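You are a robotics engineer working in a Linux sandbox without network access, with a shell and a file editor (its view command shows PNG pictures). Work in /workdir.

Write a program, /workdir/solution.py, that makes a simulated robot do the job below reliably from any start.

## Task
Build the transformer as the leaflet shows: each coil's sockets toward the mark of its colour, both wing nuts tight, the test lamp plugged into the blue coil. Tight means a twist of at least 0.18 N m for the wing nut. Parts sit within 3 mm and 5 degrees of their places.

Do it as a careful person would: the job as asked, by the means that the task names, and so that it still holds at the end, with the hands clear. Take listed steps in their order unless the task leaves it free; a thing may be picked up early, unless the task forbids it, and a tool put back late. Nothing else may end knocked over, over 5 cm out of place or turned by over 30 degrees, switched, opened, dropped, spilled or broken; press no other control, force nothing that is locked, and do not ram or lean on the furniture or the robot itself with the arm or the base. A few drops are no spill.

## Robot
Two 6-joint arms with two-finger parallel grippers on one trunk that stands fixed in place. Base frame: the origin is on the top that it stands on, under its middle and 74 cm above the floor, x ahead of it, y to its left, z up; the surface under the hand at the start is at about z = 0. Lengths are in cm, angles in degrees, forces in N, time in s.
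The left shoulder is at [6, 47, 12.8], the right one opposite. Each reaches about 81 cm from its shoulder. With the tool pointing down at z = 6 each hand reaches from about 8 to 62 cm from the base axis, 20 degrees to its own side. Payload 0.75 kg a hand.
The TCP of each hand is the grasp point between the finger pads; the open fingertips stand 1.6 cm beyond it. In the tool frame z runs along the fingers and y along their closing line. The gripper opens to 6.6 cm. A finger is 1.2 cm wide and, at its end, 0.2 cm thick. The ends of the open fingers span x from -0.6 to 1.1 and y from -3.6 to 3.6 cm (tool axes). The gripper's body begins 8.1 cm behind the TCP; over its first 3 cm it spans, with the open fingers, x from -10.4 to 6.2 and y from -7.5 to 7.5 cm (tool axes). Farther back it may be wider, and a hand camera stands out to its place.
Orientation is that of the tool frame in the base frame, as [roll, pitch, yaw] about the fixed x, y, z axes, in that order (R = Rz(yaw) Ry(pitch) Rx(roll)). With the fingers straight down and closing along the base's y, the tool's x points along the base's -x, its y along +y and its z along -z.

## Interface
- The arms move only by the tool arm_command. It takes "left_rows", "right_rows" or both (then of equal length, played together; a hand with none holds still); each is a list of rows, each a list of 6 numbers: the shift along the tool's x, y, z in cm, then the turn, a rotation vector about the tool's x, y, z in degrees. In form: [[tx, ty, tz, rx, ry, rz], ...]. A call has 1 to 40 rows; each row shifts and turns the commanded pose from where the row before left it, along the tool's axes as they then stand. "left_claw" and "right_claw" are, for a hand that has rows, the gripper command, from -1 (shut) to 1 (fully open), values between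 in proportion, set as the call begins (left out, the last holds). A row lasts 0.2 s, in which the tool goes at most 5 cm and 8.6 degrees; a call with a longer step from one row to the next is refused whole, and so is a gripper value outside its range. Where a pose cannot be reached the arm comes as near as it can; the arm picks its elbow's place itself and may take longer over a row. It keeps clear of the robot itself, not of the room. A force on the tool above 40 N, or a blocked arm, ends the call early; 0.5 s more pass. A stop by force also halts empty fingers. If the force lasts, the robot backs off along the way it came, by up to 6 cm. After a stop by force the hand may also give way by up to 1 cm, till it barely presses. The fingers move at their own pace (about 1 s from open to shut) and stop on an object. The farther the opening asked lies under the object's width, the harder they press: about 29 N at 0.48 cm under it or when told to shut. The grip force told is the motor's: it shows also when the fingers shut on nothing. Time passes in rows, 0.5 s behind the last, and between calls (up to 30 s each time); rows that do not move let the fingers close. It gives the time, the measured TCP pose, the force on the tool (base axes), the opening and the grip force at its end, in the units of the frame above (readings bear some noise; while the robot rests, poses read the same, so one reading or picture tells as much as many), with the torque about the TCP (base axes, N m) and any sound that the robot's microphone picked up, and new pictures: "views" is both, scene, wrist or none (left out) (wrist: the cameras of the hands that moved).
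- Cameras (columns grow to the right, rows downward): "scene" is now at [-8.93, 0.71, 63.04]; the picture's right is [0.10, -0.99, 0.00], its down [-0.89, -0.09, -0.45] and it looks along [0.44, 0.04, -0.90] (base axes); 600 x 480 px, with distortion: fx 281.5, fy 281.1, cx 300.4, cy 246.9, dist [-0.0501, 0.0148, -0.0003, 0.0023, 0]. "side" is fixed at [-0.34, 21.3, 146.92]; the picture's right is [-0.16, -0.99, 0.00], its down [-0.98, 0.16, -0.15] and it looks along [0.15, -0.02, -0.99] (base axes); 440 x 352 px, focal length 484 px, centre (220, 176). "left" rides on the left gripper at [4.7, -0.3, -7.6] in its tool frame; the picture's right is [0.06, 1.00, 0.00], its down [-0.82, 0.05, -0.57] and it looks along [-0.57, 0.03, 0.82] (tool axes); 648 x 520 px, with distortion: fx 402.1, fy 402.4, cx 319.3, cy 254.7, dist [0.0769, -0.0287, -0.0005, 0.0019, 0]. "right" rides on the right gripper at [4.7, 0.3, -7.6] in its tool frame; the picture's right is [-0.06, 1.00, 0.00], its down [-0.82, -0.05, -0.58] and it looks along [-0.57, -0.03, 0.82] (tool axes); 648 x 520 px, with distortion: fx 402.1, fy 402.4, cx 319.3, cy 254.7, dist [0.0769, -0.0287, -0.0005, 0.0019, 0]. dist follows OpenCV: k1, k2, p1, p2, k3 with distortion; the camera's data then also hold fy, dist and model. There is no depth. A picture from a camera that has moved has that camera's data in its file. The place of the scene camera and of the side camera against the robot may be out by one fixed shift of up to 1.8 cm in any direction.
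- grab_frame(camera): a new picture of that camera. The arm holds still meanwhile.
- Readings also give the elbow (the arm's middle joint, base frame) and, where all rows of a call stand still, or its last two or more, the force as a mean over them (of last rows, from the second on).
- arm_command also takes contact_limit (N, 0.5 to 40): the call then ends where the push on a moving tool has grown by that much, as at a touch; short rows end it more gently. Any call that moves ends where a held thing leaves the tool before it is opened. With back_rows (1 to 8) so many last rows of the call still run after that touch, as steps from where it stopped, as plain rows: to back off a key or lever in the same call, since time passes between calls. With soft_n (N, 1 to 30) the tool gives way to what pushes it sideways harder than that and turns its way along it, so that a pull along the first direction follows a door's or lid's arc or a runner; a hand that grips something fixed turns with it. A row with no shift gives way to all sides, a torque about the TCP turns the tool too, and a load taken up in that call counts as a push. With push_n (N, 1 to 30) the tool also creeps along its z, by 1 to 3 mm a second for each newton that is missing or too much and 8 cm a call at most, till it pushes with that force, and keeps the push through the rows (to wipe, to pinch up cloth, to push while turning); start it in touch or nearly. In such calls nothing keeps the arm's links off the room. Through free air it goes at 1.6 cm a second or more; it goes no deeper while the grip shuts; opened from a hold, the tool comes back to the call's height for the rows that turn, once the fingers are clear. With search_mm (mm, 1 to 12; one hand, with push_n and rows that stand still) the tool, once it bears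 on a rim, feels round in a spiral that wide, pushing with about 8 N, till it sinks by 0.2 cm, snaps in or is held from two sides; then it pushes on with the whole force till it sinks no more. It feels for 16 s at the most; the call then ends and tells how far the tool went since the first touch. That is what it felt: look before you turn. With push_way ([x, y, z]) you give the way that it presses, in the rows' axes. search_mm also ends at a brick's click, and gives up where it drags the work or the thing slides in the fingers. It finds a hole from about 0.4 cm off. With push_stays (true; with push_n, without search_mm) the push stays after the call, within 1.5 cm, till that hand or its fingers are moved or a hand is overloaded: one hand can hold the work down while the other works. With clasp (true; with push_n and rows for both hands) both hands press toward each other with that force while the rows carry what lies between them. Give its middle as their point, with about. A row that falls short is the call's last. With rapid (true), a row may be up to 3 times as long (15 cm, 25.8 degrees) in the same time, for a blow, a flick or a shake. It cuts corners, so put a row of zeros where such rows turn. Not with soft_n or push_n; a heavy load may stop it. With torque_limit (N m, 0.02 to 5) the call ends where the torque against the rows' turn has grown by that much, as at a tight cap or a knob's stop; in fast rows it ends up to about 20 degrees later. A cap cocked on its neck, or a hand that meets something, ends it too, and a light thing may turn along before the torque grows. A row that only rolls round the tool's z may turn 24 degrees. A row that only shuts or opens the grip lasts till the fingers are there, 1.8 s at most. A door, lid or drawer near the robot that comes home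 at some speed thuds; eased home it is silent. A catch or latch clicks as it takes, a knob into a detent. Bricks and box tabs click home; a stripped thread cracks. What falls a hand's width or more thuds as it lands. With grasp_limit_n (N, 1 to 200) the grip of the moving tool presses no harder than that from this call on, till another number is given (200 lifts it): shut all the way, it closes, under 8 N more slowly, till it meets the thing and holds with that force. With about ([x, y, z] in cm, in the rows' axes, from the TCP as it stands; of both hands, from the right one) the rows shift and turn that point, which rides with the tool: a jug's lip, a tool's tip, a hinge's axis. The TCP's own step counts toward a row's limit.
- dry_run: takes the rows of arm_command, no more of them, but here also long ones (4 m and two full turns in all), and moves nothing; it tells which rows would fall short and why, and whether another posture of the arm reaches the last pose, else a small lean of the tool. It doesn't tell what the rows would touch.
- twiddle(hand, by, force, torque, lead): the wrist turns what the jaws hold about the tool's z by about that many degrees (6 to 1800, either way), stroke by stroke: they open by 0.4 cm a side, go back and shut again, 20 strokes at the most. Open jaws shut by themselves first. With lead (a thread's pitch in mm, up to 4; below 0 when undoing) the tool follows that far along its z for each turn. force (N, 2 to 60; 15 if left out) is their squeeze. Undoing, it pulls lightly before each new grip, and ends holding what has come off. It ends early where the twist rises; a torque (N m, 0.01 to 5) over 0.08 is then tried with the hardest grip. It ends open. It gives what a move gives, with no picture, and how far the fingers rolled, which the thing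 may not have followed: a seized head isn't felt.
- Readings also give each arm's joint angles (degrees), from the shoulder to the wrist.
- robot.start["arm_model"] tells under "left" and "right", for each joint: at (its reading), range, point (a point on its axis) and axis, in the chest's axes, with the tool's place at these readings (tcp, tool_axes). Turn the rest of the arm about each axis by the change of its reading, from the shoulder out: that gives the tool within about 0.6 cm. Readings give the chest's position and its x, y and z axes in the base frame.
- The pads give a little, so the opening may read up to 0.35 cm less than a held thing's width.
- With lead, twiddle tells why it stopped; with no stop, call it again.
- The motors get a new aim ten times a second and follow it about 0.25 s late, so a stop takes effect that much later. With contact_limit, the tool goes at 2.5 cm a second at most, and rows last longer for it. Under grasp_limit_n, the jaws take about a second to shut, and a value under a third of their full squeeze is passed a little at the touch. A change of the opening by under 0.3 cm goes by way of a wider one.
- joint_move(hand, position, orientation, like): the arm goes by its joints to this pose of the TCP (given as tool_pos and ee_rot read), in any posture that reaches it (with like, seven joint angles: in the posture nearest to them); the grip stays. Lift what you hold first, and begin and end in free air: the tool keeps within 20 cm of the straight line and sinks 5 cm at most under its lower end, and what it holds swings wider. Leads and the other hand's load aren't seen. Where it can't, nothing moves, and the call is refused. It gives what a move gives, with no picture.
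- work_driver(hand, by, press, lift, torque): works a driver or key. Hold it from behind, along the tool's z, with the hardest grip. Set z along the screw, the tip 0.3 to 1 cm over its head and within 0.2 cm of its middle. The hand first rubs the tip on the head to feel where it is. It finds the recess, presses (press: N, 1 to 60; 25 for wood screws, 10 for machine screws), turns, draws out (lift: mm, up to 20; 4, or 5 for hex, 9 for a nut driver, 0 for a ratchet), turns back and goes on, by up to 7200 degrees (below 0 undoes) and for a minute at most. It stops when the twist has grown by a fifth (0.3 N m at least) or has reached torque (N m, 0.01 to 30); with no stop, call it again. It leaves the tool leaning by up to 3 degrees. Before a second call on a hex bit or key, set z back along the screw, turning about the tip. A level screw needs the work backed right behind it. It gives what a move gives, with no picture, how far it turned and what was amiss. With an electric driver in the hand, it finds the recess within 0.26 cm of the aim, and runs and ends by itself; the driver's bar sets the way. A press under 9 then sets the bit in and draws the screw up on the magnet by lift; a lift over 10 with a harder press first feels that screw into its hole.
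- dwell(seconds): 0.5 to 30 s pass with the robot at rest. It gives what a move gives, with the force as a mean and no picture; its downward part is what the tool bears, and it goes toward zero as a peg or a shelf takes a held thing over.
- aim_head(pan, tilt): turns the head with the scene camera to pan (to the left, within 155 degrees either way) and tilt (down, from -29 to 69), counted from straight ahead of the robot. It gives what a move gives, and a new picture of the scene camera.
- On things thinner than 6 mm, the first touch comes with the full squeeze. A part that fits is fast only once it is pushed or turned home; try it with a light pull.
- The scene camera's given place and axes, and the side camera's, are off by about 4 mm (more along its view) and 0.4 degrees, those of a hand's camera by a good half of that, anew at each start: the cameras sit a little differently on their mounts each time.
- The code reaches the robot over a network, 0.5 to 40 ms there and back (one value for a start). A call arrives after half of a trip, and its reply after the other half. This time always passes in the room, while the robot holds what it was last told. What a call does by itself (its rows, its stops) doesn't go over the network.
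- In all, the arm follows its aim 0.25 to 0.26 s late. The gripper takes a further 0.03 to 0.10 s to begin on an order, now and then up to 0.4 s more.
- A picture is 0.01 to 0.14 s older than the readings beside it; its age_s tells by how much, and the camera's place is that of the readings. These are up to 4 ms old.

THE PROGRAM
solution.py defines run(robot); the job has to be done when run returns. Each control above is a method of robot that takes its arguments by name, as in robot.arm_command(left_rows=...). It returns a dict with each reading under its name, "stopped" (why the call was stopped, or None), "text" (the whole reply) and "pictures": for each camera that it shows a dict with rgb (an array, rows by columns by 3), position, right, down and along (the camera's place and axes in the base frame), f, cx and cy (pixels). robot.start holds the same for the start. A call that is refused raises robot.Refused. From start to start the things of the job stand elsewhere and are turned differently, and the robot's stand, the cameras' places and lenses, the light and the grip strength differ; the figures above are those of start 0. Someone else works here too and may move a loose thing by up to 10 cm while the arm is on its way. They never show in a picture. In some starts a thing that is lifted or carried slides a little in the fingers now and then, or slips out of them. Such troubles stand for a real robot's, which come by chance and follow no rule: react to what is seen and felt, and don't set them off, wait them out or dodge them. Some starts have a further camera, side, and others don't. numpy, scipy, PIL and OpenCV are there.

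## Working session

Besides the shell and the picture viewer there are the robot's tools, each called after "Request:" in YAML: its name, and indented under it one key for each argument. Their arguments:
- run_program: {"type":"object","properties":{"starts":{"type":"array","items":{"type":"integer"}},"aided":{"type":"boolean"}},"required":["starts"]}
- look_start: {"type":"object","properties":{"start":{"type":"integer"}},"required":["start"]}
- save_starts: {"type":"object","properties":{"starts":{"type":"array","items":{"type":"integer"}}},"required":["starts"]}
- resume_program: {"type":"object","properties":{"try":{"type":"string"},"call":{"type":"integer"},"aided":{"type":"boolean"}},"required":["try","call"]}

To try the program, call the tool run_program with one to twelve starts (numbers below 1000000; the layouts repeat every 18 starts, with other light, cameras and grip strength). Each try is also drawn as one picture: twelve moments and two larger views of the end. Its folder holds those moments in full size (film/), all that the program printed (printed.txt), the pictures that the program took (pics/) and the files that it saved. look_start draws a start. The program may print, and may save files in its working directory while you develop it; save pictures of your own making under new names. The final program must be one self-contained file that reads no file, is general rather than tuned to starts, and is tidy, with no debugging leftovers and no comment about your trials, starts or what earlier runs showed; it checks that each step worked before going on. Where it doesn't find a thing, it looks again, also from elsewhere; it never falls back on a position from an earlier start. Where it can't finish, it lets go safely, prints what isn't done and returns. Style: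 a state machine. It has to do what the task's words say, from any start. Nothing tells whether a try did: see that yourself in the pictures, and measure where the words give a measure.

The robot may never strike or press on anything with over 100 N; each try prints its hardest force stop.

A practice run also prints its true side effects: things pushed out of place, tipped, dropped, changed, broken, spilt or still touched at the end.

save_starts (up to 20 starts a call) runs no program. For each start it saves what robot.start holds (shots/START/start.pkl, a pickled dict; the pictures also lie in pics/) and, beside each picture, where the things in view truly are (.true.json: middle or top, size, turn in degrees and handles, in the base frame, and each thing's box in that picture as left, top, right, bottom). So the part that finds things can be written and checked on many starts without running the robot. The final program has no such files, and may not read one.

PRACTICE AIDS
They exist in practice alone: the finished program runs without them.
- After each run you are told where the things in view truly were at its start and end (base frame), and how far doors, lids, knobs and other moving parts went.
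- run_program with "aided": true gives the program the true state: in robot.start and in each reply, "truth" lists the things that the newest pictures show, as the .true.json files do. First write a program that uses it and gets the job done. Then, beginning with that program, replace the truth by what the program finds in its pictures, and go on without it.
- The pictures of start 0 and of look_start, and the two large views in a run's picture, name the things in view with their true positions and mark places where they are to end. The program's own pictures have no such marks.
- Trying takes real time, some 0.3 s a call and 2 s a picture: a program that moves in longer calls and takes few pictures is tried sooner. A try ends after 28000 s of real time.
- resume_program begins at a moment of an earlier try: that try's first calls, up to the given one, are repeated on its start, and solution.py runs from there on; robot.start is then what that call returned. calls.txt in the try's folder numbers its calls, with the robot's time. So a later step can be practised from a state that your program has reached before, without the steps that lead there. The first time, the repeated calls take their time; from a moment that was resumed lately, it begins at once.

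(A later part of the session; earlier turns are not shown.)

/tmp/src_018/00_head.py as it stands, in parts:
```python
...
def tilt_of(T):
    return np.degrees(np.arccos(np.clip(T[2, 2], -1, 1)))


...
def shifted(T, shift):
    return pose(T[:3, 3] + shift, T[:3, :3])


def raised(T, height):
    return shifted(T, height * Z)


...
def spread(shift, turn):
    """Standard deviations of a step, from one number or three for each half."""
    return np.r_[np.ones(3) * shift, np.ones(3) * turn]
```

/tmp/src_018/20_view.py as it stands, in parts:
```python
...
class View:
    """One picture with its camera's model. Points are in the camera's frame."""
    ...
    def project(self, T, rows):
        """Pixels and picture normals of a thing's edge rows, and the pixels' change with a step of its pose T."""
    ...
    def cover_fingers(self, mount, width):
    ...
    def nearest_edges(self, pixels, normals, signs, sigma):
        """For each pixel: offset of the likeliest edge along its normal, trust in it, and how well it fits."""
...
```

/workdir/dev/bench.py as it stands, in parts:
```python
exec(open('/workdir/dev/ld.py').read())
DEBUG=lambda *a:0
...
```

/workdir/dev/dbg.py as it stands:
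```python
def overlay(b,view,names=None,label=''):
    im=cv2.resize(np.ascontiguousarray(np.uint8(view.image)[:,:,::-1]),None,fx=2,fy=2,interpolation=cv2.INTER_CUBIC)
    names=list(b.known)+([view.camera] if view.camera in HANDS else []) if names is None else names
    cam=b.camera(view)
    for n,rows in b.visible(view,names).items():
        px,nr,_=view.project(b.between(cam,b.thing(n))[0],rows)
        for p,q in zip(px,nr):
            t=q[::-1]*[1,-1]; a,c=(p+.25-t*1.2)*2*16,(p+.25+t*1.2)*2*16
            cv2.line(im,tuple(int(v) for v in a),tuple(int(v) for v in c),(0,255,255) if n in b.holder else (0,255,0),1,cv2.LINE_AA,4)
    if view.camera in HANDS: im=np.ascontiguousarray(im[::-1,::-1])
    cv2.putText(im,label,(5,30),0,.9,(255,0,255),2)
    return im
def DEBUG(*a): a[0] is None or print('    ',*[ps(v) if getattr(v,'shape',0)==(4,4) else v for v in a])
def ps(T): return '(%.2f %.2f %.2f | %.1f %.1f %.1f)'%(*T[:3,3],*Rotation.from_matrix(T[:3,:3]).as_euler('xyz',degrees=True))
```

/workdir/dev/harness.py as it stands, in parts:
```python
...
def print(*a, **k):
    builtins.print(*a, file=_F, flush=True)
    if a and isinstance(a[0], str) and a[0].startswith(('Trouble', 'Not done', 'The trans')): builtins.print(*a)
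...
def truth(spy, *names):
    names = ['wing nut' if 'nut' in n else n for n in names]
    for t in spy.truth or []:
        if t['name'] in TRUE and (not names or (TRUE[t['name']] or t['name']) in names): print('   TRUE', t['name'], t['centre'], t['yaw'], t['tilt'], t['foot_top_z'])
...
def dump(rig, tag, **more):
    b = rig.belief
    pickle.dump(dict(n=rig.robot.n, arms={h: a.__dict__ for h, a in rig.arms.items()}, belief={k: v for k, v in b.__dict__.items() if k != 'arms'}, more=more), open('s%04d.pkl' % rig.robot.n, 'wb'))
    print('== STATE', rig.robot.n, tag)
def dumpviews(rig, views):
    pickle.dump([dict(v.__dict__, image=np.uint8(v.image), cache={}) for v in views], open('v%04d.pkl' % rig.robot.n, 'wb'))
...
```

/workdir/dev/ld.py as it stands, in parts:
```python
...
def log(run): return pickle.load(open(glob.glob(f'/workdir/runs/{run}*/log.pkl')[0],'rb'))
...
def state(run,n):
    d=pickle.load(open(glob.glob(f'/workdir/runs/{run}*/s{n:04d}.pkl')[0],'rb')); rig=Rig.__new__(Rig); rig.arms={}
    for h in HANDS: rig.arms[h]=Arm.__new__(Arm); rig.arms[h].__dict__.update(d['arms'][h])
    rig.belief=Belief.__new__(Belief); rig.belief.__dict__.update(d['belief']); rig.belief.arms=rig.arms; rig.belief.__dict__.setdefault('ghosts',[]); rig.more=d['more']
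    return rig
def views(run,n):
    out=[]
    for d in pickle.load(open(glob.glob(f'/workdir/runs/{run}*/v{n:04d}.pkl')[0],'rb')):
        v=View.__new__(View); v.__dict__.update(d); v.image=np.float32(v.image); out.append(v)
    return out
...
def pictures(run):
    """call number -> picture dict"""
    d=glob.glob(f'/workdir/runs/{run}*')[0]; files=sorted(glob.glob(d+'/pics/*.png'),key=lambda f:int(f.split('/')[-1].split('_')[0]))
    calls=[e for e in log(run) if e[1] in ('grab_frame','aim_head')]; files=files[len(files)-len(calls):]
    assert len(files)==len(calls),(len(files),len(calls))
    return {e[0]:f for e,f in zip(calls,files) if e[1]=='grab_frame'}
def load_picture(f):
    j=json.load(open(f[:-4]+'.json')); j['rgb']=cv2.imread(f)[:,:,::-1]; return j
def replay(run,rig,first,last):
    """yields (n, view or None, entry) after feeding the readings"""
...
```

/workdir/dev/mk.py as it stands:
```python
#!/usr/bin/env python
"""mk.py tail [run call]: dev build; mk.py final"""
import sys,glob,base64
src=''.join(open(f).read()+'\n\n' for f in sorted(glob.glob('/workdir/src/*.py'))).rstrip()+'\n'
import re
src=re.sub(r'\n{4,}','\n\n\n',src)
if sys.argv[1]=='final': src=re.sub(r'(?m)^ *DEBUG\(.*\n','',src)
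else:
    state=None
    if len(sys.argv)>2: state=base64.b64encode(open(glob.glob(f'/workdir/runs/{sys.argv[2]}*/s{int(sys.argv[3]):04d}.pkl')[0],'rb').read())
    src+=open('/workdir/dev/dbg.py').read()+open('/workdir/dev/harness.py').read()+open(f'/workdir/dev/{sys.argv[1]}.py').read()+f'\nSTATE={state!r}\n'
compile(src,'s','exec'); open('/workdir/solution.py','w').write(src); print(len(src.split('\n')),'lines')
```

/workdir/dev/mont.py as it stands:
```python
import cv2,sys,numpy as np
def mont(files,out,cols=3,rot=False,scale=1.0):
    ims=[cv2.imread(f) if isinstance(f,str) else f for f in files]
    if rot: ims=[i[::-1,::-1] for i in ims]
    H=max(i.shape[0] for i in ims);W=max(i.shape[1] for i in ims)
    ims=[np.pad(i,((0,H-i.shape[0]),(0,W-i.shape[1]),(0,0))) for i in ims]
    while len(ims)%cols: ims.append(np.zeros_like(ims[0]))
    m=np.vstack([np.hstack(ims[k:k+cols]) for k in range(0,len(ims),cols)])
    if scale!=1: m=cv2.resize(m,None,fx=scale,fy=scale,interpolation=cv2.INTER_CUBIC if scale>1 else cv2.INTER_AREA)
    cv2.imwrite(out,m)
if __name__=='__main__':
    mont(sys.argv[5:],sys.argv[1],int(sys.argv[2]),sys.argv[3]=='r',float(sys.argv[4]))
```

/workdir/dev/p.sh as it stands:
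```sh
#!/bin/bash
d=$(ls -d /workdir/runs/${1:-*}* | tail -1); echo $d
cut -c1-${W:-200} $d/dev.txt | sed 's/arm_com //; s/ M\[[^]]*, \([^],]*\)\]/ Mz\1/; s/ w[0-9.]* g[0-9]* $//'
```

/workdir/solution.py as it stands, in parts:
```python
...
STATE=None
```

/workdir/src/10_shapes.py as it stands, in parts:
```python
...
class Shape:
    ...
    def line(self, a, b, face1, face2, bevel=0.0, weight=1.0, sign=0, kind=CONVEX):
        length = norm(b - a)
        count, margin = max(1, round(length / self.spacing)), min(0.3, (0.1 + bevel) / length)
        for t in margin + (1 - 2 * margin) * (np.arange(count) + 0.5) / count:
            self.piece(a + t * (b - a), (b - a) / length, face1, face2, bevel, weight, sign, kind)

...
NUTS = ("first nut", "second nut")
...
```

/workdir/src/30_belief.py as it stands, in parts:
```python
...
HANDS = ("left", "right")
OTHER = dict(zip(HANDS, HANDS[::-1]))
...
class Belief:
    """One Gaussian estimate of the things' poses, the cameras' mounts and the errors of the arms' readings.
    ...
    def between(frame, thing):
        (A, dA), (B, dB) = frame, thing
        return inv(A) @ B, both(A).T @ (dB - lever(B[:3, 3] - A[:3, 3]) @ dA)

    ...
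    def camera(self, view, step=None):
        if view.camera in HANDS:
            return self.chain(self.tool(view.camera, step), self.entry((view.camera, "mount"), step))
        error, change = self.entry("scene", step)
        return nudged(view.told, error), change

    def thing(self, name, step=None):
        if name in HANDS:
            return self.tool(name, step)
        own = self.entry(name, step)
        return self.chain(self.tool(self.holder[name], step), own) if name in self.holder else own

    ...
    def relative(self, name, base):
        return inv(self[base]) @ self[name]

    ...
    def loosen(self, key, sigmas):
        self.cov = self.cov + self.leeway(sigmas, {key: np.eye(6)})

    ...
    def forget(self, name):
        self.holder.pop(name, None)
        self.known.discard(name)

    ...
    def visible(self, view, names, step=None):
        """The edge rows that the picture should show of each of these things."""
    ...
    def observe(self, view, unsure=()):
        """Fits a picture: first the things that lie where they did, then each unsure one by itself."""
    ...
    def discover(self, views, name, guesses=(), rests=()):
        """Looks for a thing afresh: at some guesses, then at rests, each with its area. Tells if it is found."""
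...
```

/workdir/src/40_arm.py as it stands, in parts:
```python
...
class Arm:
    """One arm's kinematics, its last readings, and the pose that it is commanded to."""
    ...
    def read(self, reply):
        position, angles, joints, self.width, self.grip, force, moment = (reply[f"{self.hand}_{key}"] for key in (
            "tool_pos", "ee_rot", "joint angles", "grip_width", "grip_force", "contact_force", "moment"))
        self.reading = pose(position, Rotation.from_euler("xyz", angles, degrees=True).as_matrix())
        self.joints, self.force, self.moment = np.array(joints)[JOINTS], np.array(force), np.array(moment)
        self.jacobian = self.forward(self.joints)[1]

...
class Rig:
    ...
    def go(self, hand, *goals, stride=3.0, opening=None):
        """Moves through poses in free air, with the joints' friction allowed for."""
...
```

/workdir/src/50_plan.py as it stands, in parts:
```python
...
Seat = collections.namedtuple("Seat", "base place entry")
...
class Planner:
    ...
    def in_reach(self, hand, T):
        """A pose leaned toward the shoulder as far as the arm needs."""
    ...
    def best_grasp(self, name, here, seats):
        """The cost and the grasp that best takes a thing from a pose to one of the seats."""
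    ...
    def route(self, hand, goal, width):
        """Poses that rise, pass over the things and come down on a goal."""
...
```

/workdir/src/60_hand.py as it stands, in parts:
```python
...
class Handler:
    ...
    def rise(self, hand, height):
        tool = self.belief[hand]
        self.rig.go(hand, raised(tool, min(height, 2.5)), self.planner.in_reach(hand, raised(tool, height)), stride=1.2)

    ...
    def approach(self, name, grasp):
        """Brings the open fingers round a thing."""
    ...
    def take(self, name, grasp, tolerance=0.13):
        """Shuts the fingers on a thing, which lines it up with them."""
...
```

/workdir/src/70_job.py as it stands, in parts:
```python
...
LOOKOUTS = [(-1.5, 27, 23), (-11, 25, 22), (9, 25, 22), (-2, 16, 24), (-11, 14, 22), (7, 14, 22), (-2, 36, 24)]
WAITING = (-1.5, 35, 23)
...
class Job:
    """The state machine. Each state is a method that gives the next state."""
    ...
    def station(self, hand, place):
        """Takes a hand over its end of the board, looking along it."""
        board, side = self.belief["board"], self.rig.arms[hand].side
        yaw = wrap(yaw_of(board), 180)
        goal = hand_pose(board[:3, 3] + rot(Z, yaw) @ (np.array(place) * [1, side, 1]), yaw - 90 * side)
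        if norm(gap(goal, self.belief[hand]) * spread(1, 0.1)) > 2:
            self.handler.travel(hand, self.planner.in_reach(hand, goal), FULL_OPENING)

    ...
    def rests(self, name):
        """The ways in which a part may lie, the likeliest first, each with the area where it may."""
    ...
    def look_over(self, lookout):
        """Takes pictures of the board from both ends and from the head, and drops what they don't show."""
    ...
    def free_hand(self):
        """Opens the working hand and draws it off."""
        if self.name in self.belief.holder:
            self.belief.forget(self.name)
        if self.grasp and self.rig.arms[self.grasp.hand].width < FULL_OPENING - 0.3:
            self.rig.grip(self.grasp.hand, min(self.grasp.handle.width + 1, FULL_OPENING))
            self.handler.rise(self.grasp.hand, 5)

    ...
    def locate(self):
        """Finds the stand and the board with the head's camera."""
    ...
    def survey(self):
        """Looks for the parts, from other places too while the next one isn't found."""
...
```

```bash
cd /workdir && for s in 11 6; do W=250 dev/p.sh 019_start$s | grep -B9 -A26 "Trouble at the second nut"; grep "cand second" runs/019_start$s/dev.txt; done
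```

```text
== STATE 399 choose first nut
     grasp right (-0.14 0.00 1.96 | 180.0 -10.0 0.0) board (-5.00 -2.50 0.00 | 0.0 0.0 -45.0)
== STATE 399 pick second nut
  #400 558s r p[21.09, -16.58, 8.13] F[1.4, 1.1, 3.2] Mz0.07
  #401 look right stand 0.38/5 lamp 0.74/48 second nut 0.70/48
  #402 560s r p[21.27, -16.53, 3.42] F[0.3, 1.8, 2.2] Mz0.04
  #403 look right stand 0.22/0 lamp 0.87/8 second nut 0.48/65
   TRUE wing nut [20.9, -16.0, 2.0] -160.0 0 [1.0, 3.0]
   TRUE wing nut [26.6, -9.8, 13.2] 106.0 0 [12.2, 14.2]
Trouble at the second nut: the second nut isn't where it was.
   TRUE wing nut [20.9, -16.0, 2.0] -160.0 0 [1.0, 3.0]
   TRUE wing nut [26.6, -9.8, 13.2] 106.0 0 [12.2, 14.2]
   TRUE core stand [25.4, -2.0, 7.2] -90.0 0 [1.0, 13.4]
== STATE 403 recover second nut
  #404 562s r p[21.25, -16.61, 3.24] F[-1.7, -1.7, 1.8] Mz-0.08
  #405 564s r p[21.58, -16.59, 8.58] F[0.0, 1.5, -4.9] Mz-0.04
== STATE 405 survey second nut
  #406 565s l p[28.85, 24.48, 23.58] F[-3.1, 3.6, -2.7] Mz-0.01
  #407 571s r p[29.66, -29.24, 23.73] F[-2.6, -1.2, -4.0] Mz-0.01
  #410 look scene stand 0.63/203 red coil 0.58/140 blue coil 0.67/133 clamp bar 0.65/77 core 0.53/17 yoke 0.77/29 lamp 0.79/61 first nut 0.67/76
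  #410 look right stand 0.72/154 red coil 0.78/112 blue coil 0.80/125 clamp bar 0.68/65 yoke 0.53/12 lamp 0.72/49 first nut 0.61/70
  #410 look left stand 0.62/155 red coil 0.78/125 blue coil 0.75/115 clamp bar 0.63/64 yoke 0.69/12 lamp 0.77/39 first nut 0.47/64
     support {'stand': 0.4, 'red coil': 0.82, 'blue coil': 0.89, 'clamp bar': 0.51, 'core': 0.02, 'yoke': 0.17, 'lamp': 1.01, 'first nut': 0.51} 
  #411 576s l p[19.13, 22.82, 23.53] F[3.2, -5.0, 3.4] Mz-0.03
  #412 578s r p[20.16, -27.58, 22.93] F[2.4, 4.6, 2.9] Mz0.02
  #415 look scene stand 0.65/203 red coil 0.58/140 blue coil 0.66/133 clamp bar 0.64/77 core 0.57/17 yoke 0.75/29 lamp 0.79/61 first nut 0.65/76
  #415 look right stand 0.77/177 red coil 0.74/114 blue coil 0.73/118 clamp bar 0.58/77 core 0.70/7 yoke 0.67/27 lamp 0.70/28 first nut 0.63/68
  #415 look left stand 0.74/175 red coil 0.74/120 blue coil 0.68/112 clamp bar 0.59/78 core 0.66/7 yoke 0.60/27 lamp 0.68/63 first nut 0.51/52
     support {'stand': 0.54, 'red coil': 0.74, 'blue coil': 0.74, 'clamp bar': 0.47, 'core': 0.06, 'yoke': 0.24, 'lamp': 0.92, 'first nut': 0.51} 
     cand second nut left 0.18 (20.95 -15.91 0.98 | 0.0 0.0 111.3)
== STATE 415 choose second nut
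     grasp right (-0.14 0.00 1.96 | 180.0 -10.0 0.0) board (-5.00 -2.50 0.00 | 0.0 0.0 -45.0)
== STATE 415 pick second nut
  #416 586s l p[29.17, 32.34, 23.91] F[-5.1, 3.1, -4.1] Mz0.04
  #417 591s r p[21.13, -16.54, 7.64] F[0.9, 1.3, 2.9] Mz0.06
  #418 look right stand 0.29/4 lamp 0.74/38 second nut 0.70/50
     cand second nut left 0.28 (20.85 -15.68 1.00 | -0.0 0.0 108.8)
     cand second nut left 0.18 (20.95 -15.91 0.98 | 0.0 0.0 111.3)
     grasp right (-0.14 0.00 1.96 | 180.0 -10.0 0.0) board (-5.00 -2.50 0.00 | 0.0 0.0 -45.0)
== STATE 304 pick second nut
  #305 445s l p[29.54, 33.32, 24.35] F[4.4, -3.3, 2.2] Mz0.04
  #306 451s r p[20.6, -16.94, 8.08] F[1.0, 0.1, 3.5] Mz0.1
  #307 look right stand 0.33/0 lamp 0.73/38 second nut 0.67/48
  #308 453s r p[20.66, -16.69, 3.48] F[-0.2, -0.3, 4.0] Mz0.04
  #309 look right second nut 0.47/60
   TRUE wing nut [20.9, -16.0, 2.0] -160.0 0 [1.0, 3.0]
   TRUE wing nut [26.6, -9.9, 13.2] 107.0 0 [12.2, 14.2]
Trouble at the second nut: the second nut isn't where it was.
   TRUE wing nut [20.9, -16.0, 2.0] -160.0 0 [1.0, 3.0]
   TRUE wing nut [26.6, -9.9, 13.2] 107.0 0 [12.2, 14.2]
   TRUE core stand [25.4, -2.1, 7.2] -90.0 0 [1.0, 13.4]
== STATE 309 recover second nut
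  #310 454s r p[20.65, -16.7, 3.41] F[1.2, 1.4, 2.3] Mz0.0
  #311 456s r p[20.61, -16.9, 8.49] F[1.1, 0.6, -4.8] Mz-0.08
== STATE 311 survey second nut
  #312 457s l p[29.61, 25.1, 23.75] F[-3.1, 4.3, -3.3] Mz-0.02
  #313 463s r p[29.17, -29.15, 24.18] F[0.6, 0.6, -3.8] Mz-0.02
  #316 look scene stand 0.64/202 red coil 0.65/140 blue coil 0.62/133 clamp bar 0.61/75 core 0.41/14 yoke 0.71/18 lamp 0.85/60 first nut 0.64/76
  #316 look right stand 0.70/156 red coil 0.79/112 blue coil 0.80/124 clamp bar 0.60/66 core 0.79/10 yoke 0.44/12 lamp 0.70/48 first nut 0.65/69
  #316 look left stand 0.60/161 red coil 0.74/127 blue coil 0.74/115 clamp bar 0.64/63 core 0.76/5 yoke 0.47/25 lamp 0.76/40 first nut 0.46/63
     support {'stand': 0.39, 'red coil': 0.86, 'blue coil': 0.84, 'clamp bar': 0.43, 'core': 0.05, 'yoke': 0.08, 'lamp': 1.03, 'first nut': 0.51} 
  #317 469s l p[20.23, 22.76, 22.96] F[2.9, -5.2, 3.3] Mz0.0
  #318 470s r p[19.43, -27.48, 23.18] F[2.6, 3.9, 2.4] Mz0.06
  #321 look scene stand 0.66/202 red coil 0.65/140 blue coil 0.63/133 clamp bar 0.61/75 core 0.53/15 yoke 0.73/18 lamp 0.85/60 first nut 0.66/76
  #321 look right stand 0.76/177 red coil 0.74/114 blue coil 0.72/117 clamp bar 0.59/78 core 0.57/5 yoke 0.79/17 lamp 0.68/28 first nut 0.62/69
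  #321 look left stand 0.73/176 red coil 0.73/121 blue coil 0.68/113 clamp bar 0.63/77 core 0.38/4 yoke 0.72/16 lamp 0.69/63 first nut 0.51/50
     support {'stand': 0.53, 'red coil': 0.79, 'blue coil': 0.71, 'clamp bar': 0.47, 'core': 0.02, 'yoke': 0.19, 'lamp': 0.98, 'first nut': 0.52} 
     cand second nut right 0.14 (20.98 -16.27 0.97 | -0.0 0.0 110.8)
  #322 476s l p[40.21, 23.18, 22.34] F[-5.4, 5.1, -3.2] Mz-0.02
  #323 478s r p[39.79, -26.64, 22.85] F[-5.9, -2.7, -3.7] Mz-0.02
  #326 look scene stand 0.67/202 red coil 0.63/140 blue coil 0.64/133 clamp bar 0.61/75 core 0.44/15 yoke 0.71/18 lamp 0.86/60 first nut 0.69/76
  #326 look right stand 0.67/36 red coil 0.79/27 blue coil 0.69/29 clamp bar 0.56/60 core 0.55/8 yoke 0.50/28 lamp 0.84/7
  #326 look left stand 0.51/30 red coil 0.68/31 blue coil 0.62/27 clamp bar 0.67/46 core 0.49/8 yoke 0.43/28 lamp 0.63/35 first nut 0.56/69
     support {'stand': 0.21, 'red coil': 0.36, 'blue coil': 0.33, 'clamp bar': 0.37, 'core': 0.02, 'yoke': 0.1, 'lamp': 0.72, 'first nut': 0.42} 
     cand second nut right 0.25 (20.93 -16.31 0.97 | 0.0 -0.0 105.3)
     cand second nut right 0.14 (20.98 -16.27 0.97 | -0.0 0.0 110.8)
     cand second nut left 0.18 (20.99 -16.23 0.98 | -0.0 0.0 110.4)
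```

```bash
cd /workdir && python - <<'EOF'
import cv2,numpy as np
ims=[]
for f in ['019_start11/o0401r','019_start11/o0403r','019_start6/o0307r','019_start6/o0309r']:
    im=cv2.imread(f'runs/{f}.jpg'); ims.append(im[350:900,350:1000])
cv2.imwrite('/tmp/m.jpg',np.vstack([np.hstack(ims[:2]),np.hstack(ims[2:])]))
EOF
```

```text
(no output)
```

View /tmp/m.jpg

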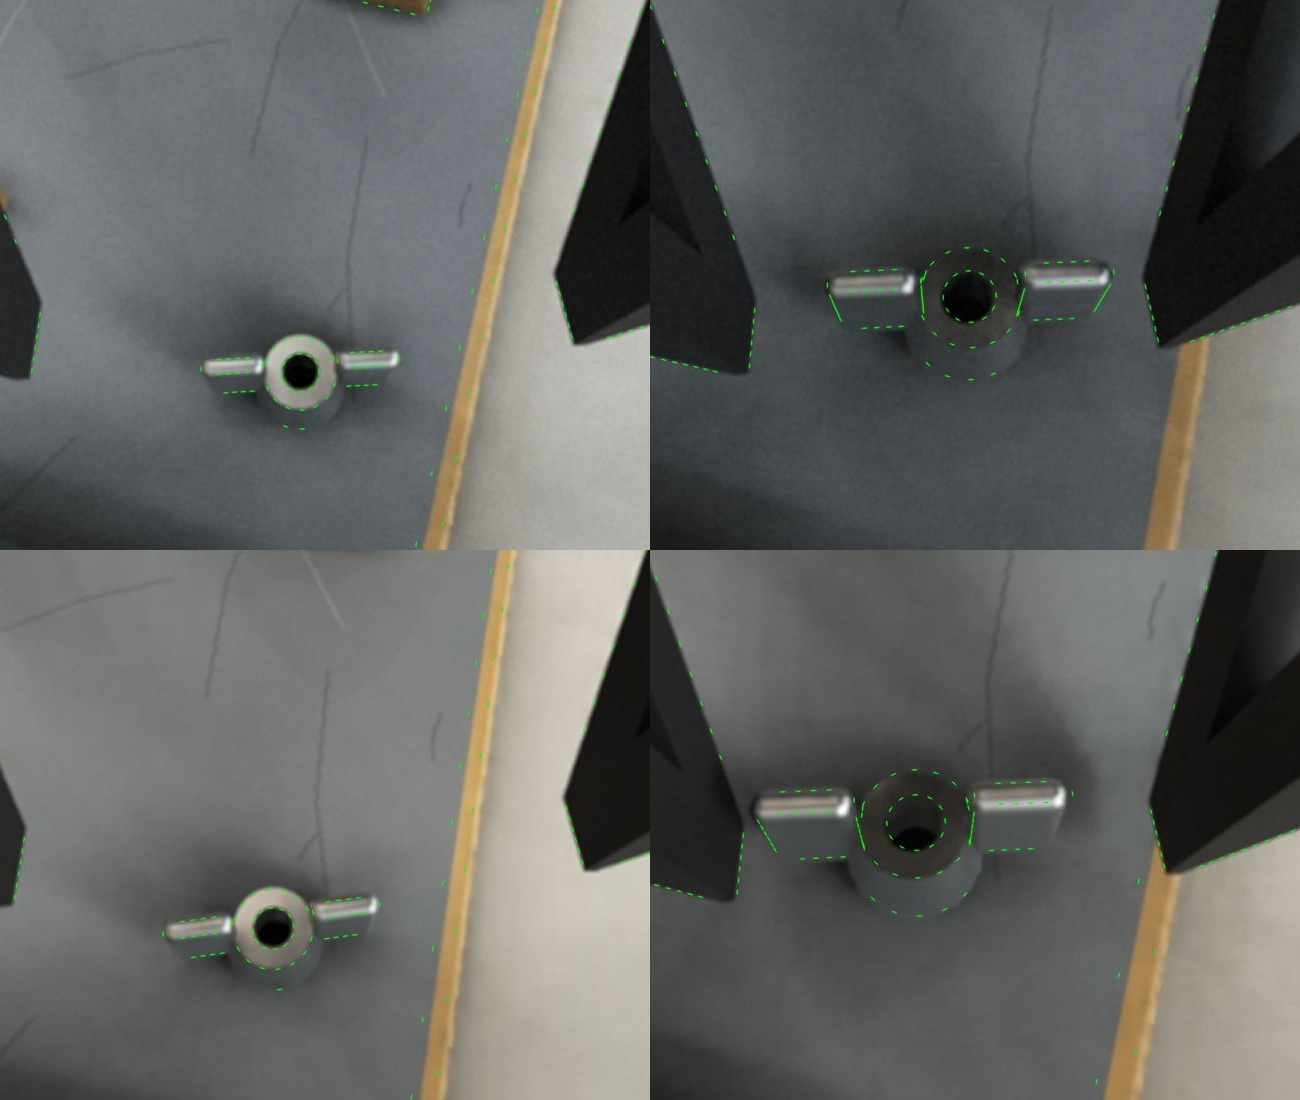

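```bash
cd /workdir && cat > /tmp/nutset.py <<'EOF'
# collect (view, pose in camera, visible mask info) for nuts: lying / on stud / held
exec(open('/workdir/dev/ld.py').read())
import re
DEBUG=lambda *a:None
items=[]
for d in sorted(glob.glob('/workdir/runs/019_*')):
    run=d.split('/')[-1]; txt=open(d+'/dev.txt').read()
    st=[(int(a),b,c) for a,b,c in re.findall(r'== STATE (\d+) (\w+) (.*)',txt)]
    P=pictures(run); L={e[0]:e for e in log(run)}
    # surveys: the state dumped right after them
    for f in sorted(glob.glob(d+'/v*.pkl')):
        n=int(f[-8:-4])
        if not glob.glob(d+f'/s{n:04d}.pkl'): continue
        rig=state(run,n); B=rig.belief
        for v in views(run,n):
            for name in NUTS:
                if name in B.known and B[name][2,3]<3:
                    items.append((run,n,'far '+('scene' if v.camera=='scene' else 'wrist'),name,P[n-2+['left','right','scene'].index(v.camera)],v.camera,{k:x for k,x in B.__dict__.items()}))
    for i,(n,s,name) in enumerate(st):
        if s=='pick' and 'nut' in name and st[i+1][0]>n:
            rig=state(run,n); B=rig.belief; k=0
            if name not in B.known: continue
            for m,v,e in replay(run,rig,n,st[i+1][0]):
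                if v is not None and k<2:
                    B.loosen(name,spread([.3,.3,.02],[.1,.1,3]) if k==0 else spread([.1,.1,.01],[.1,.1,1]))
                    f=B.observe(v,[name])
                    import copy
                    items.append((run,m,'near%d'%k,name,P[m],v.camera,copy.deepcopy(B.__dict__))); k+=1
pickle.dump([it[:-1]+({k:(x if k!='arms' else {h:a.__dict__ for h,a in x.items()}) for k,x in it[-1].items()},) for it in items],open('/tmp/nutset.pkl','wb')); print(len(items))
EOF
cat > /tmp/nutstat.py <<'EOF'
exec(open('/workdir/dev/ld.py').read())
DEBUG=lambda *a:None
def load(it):
    run,n,kind,name,f,cam,d=it; B=Belief.__new__(Belief); B.__dict__.update(d); B.value=dict(B.value); B.cov=B.cov.copy(); B.known=set(B.known); B.arms={}
    for h in HANDS: B.arms[h]=Arm.__new__(Arm); B.arms[h].__dict__.update(d['arms'][h])
    v=View(cam,load_picture(f))
    if cam in HANDS: v.cover_fingers(B.value[cam,'mount'],B.arms[cam].width)
    return B,v
ITEMS=pickle.load(open('/tmp/nutset.pkl','rb'))
def group(r):
    x,y,z=r[:3]; rad=np.hypot(x,y); a=r[3:6]
    if abs(z-1.19)<.005 and rad<.4: return 'hole'
    if abs(z-1.19)<.005 and abs(rad-.65)<.01: return 'top ring'
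    if abs(z-.03)<.005: return 'foot ring'
    if abs(a[2])>.9 and abs(a[2])<.9999: return 'flank'
    if abs(a[2])>.9: return 'wing vert '+('in' if abs(y)<1 else 'out')
    if z>1.5: return 'wing top '+('long' if abs(a[1])>.9 else 'short')
    return 'wing bottom'
if __name__=='__main__':
  S=collections.defaultdict(list); F=collections.defaultdict(list)
  for it in ITEMS:
    B,v=load(it); name=it[3]; e=B.visible(v,[name]).get(name)
    if e is None: continue
    T=B.between(B.camera(v),B.thing(name))[0]; px,nr,_=v.project(T,e); off,tr,me=v.nearest_edges(px,nr,e[:,7],1)
    F[it[2]].append(me@e[:,6]/e[:,6].sum())
    for r,m in zip(e,me): S[it[2],group(r),round(r[6],2)].append(m)
  for k in sorted(F): print(k,len(F[k]),np.percentile(F[k],[0,10,50,90]))
  for k in sorted(S): print(k,'%.1f per view'%(len(S[k])/len(F[k[0]])),'%.2f'%np.mean(S[k]))
EOF
OPENBLAS_NUM_THREADS=1 python /tmp/nutset.py && OPENBLAS_NUM_THREADS=1 python /tmp/nutstat.py
```

```text
97
far scene 19 [0.49 0.52 0.55 0.59]
far wrist 38 [0.54 0.58 0.67 0.76]
near0 20 [0.67 0.7  0.79 0.86]
near1 20 [0.28 0.48 0.76 0.86]
('far scene', 'flank', np.float64(1.0)) 2.2 per view 0.70
('far scene', 'foot ring', np.float64(0.4)) 5.8 per view 0.43
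('far scene', 'hole', np.float64(1.5)) 12.0 per view 0.49
('far scene', 'top ring', np.float64(0.5)) 5.5 per view 0.74
('far scene', 'top ring', np.float64(1.0)) 8.1 per view 0.77
('far scene', 'wing bottom', np.float64(1.0)) 9.0 per view 0.34
('far scene', 'wing top long', np.float64(0.1)) 8.0 per view 0.69
('far scene', 'wing top long', np.float64(1.0)) 8.0 per view 0.72
('far scene', 'wing top short', np.float64(0.1)) 2.0 per view 0.66
('far scene', 'wing top short', np.float64(1.0)) 2.0 per view 0.48
('far scene', 'wing vert in', np.float64(0.1)) 4.9 per view 0.66
('far scene', 'wing vert in', np.float64(1.0)) 10.8 per view 0.67
('far scene', 'wing vert out', np.float64(0.1)) 6.0 per view 0.45
('far scene', 'wing vert out', np.float64(1.0)) 12.0 per view 0.42
('far wrist', 'flank', np.float64(1.0)) 1.7 per view 0.87
('far wrist', 'foot ring', np.float64(0.4)) 6.4 per view 0.58
('far wrist', 'hole', np.float64(1.5)) 11.7 per view 0.72
('far wrist', 'top ring', np.float64(0.5)) 6.3 per view 0.75
('far wrist', 'top ring', np.float64(1.0)) 6.4 per view 0.61
('far wrist', 'wing bottom', np.float64(1.0)) 8.3 per view 0.54
('far wrist', 'wing top long', np.float64(0.1)) 7.8 per view 0.76
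('far wrist', 'wing top long', np.float64(1.0)) 7.8 per view 0.76
('far wrist', 'wing top short', np.float64(0.1)) 1.6 per view 0.71
('far wrist', 'wing top short', np.float64(1.0)) 2.3 per view 0.64
('far wrist', 'wing vert in', np.float64(0.1)) 4.8 per view 0.72
('far wrist', 'wing vert in', np.float64(1.0)) 8.1 per view 0.68
('far wrist', 'wing vert out', np.float64(0.1)) 3.5 per view 0.46
('far wrist', 'wing vert out', np.float64(1.0)) 11.3 per view 0.62
('near0', 'flank', np.float64(1.0)) 1.6 per view 0.92
('near0', 'foot ring', np.float64(0.4)) 3.9 per view 0.34
('near0', 'hole', np.float64(1.5)) 12.0 per view 0.86
('near0', 'top ring', np.float64(0.5)) 6.7 per view 0.92
('near0', 'top ring', np.float64(1.0)) 7.3 per view 0.91
('near0', 'wing bottom', np.float64(1.0)) 8.0 per view 0.56
('near0', 'wing top long', np.float64(0.1)) 8.0 per view 0.74
('near0', 'wing top long', np.float64(1.0)) 8.0 per view 0.86
('near0', 'wing top short', np.float64(0.1)) 1.2 per view 0.58
('near0', 'wing top short', np.float64(1.0)) 2.8 per view 0.58
('near0', 'wing vert in', np.float64(0.1)) 4.2 per view 0.77
('near0', 'wing vert in', np.float64(1.0)) 3.6 per view 0.81
('near0', 'wing vert out', np.float64(1.0)) 5.1 per view 0.72
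('near1', 'flank', np.float64(1.0)) 1.6 per view 0.41
('near1', 'foot ring', np.float64(0.4)) 5.0 per view 0.35
('near1', 'hole', np.float64(1.5)) 12.0 per view 0.83
('near1', 'top ring', np.float64(0.5)) 6.7 per view 0.82
('near1', 'top ring', np.float64(1.0)) 7.3 per view 0.76
('near1', 'wing bottom', np.float64(1.0)) 8.0 per view 0.63
('near1', 'wing top long', np.float64(0.1)) 8.0 per view 0.55
('near1', 'wing top long', np.float64(1.0)) 8.0 per view 0.65
('near1', 'wing top short', np.float64(0.1)) 1.5 per view 0.48
('near1', 'wing top short', np.float64(1.0)) 2.5 per view 0.52
('near1', 'wing vert in', np.float64(0.1)) 8.2 per view 0.47
('near1', 'wing vert in', np.float64(1.0)) 3.8 per view 0.58
('near1', 'wing vert out', np.float64(1.0)) 10.3 per view 0.62
```

```bash
cd /workdir && cat > dev/drop.py <<'EOF'
def main(rig, more):
    global Rig
    R = Rig; Rig = lambda r: rig; job = Job(rig.robot); Rig = R
    B = rig.belief; H = job.handler
    rng = np.random.default_rng(int(abs(rig.arms['left'].reading[:3, 3]).sum() * 1000))
    def hook(state):
        if isinstance(state, list): return dumpviews(rig, state) or ''
    job.hook = hook
    job.locate(); job.name = 'second nut'; job.survey()
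    for name in ['first nut', 'second nut', 'lamp', 'yoke', 'clamp bar', 'blue coil', 'red coil', 'first nut', 'second nut']:
        if name not in B.known or tilt_of(B[name]) > 5: continue
        job.name = name
        try:
            cost, grasp = job.planner.best_grasp(name, B[name], [Seat('stand', raised(B.relative(name, 'stand'), 0), 0)])
            if not grasp: continue
            job.grasp = grasp; hand = grasp.hand
            job.station(OTHER[hand], WAITING)
            H.approach(name, grasp); job.handled.add(name); H.take(name, grasp); H.rise(hand, 2.5)
            start = B[hand]
            over = B['stand'][:3, 3] + [0, 0, 13]
            goal = job.planner.in_reach(hand, shifted(start, over - B[name][:3, 3]))
            path = [start]
            for g in job.planner.route(hand, goal, 4): path += rig.arms[hand].line(path[-1], g, 1.0)
            k = max(1, int(rng.uniform(0.1, 0.6) * len(path)))
            rig.go(hand, *path[1:k + 1:3], path[k])
            print('DROP', name, ps(B[name]))
            at = B[name]; B.forget(name)
            rig.go(hand, path[min(k + 5, len(path) - 1)], stride=2.0, opening=min(grasp.handle.width + 1, 6.6))
            H.rise(hand, 5)
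        except Trouble as t:
            print('Trouble', t); B.forget(name); job.free_hand()
        views = job.look_over(LOOKOUTS[0])
        dump(rig, 'dropped ' + name, name=name); truth(rig.robot, name)
        if 'nut' in name and name not in B.known: B.discover(views, name, (), job.rests(name)[:1])
EOF
python dev/mk.py drop
```

```text
1897 lines
```

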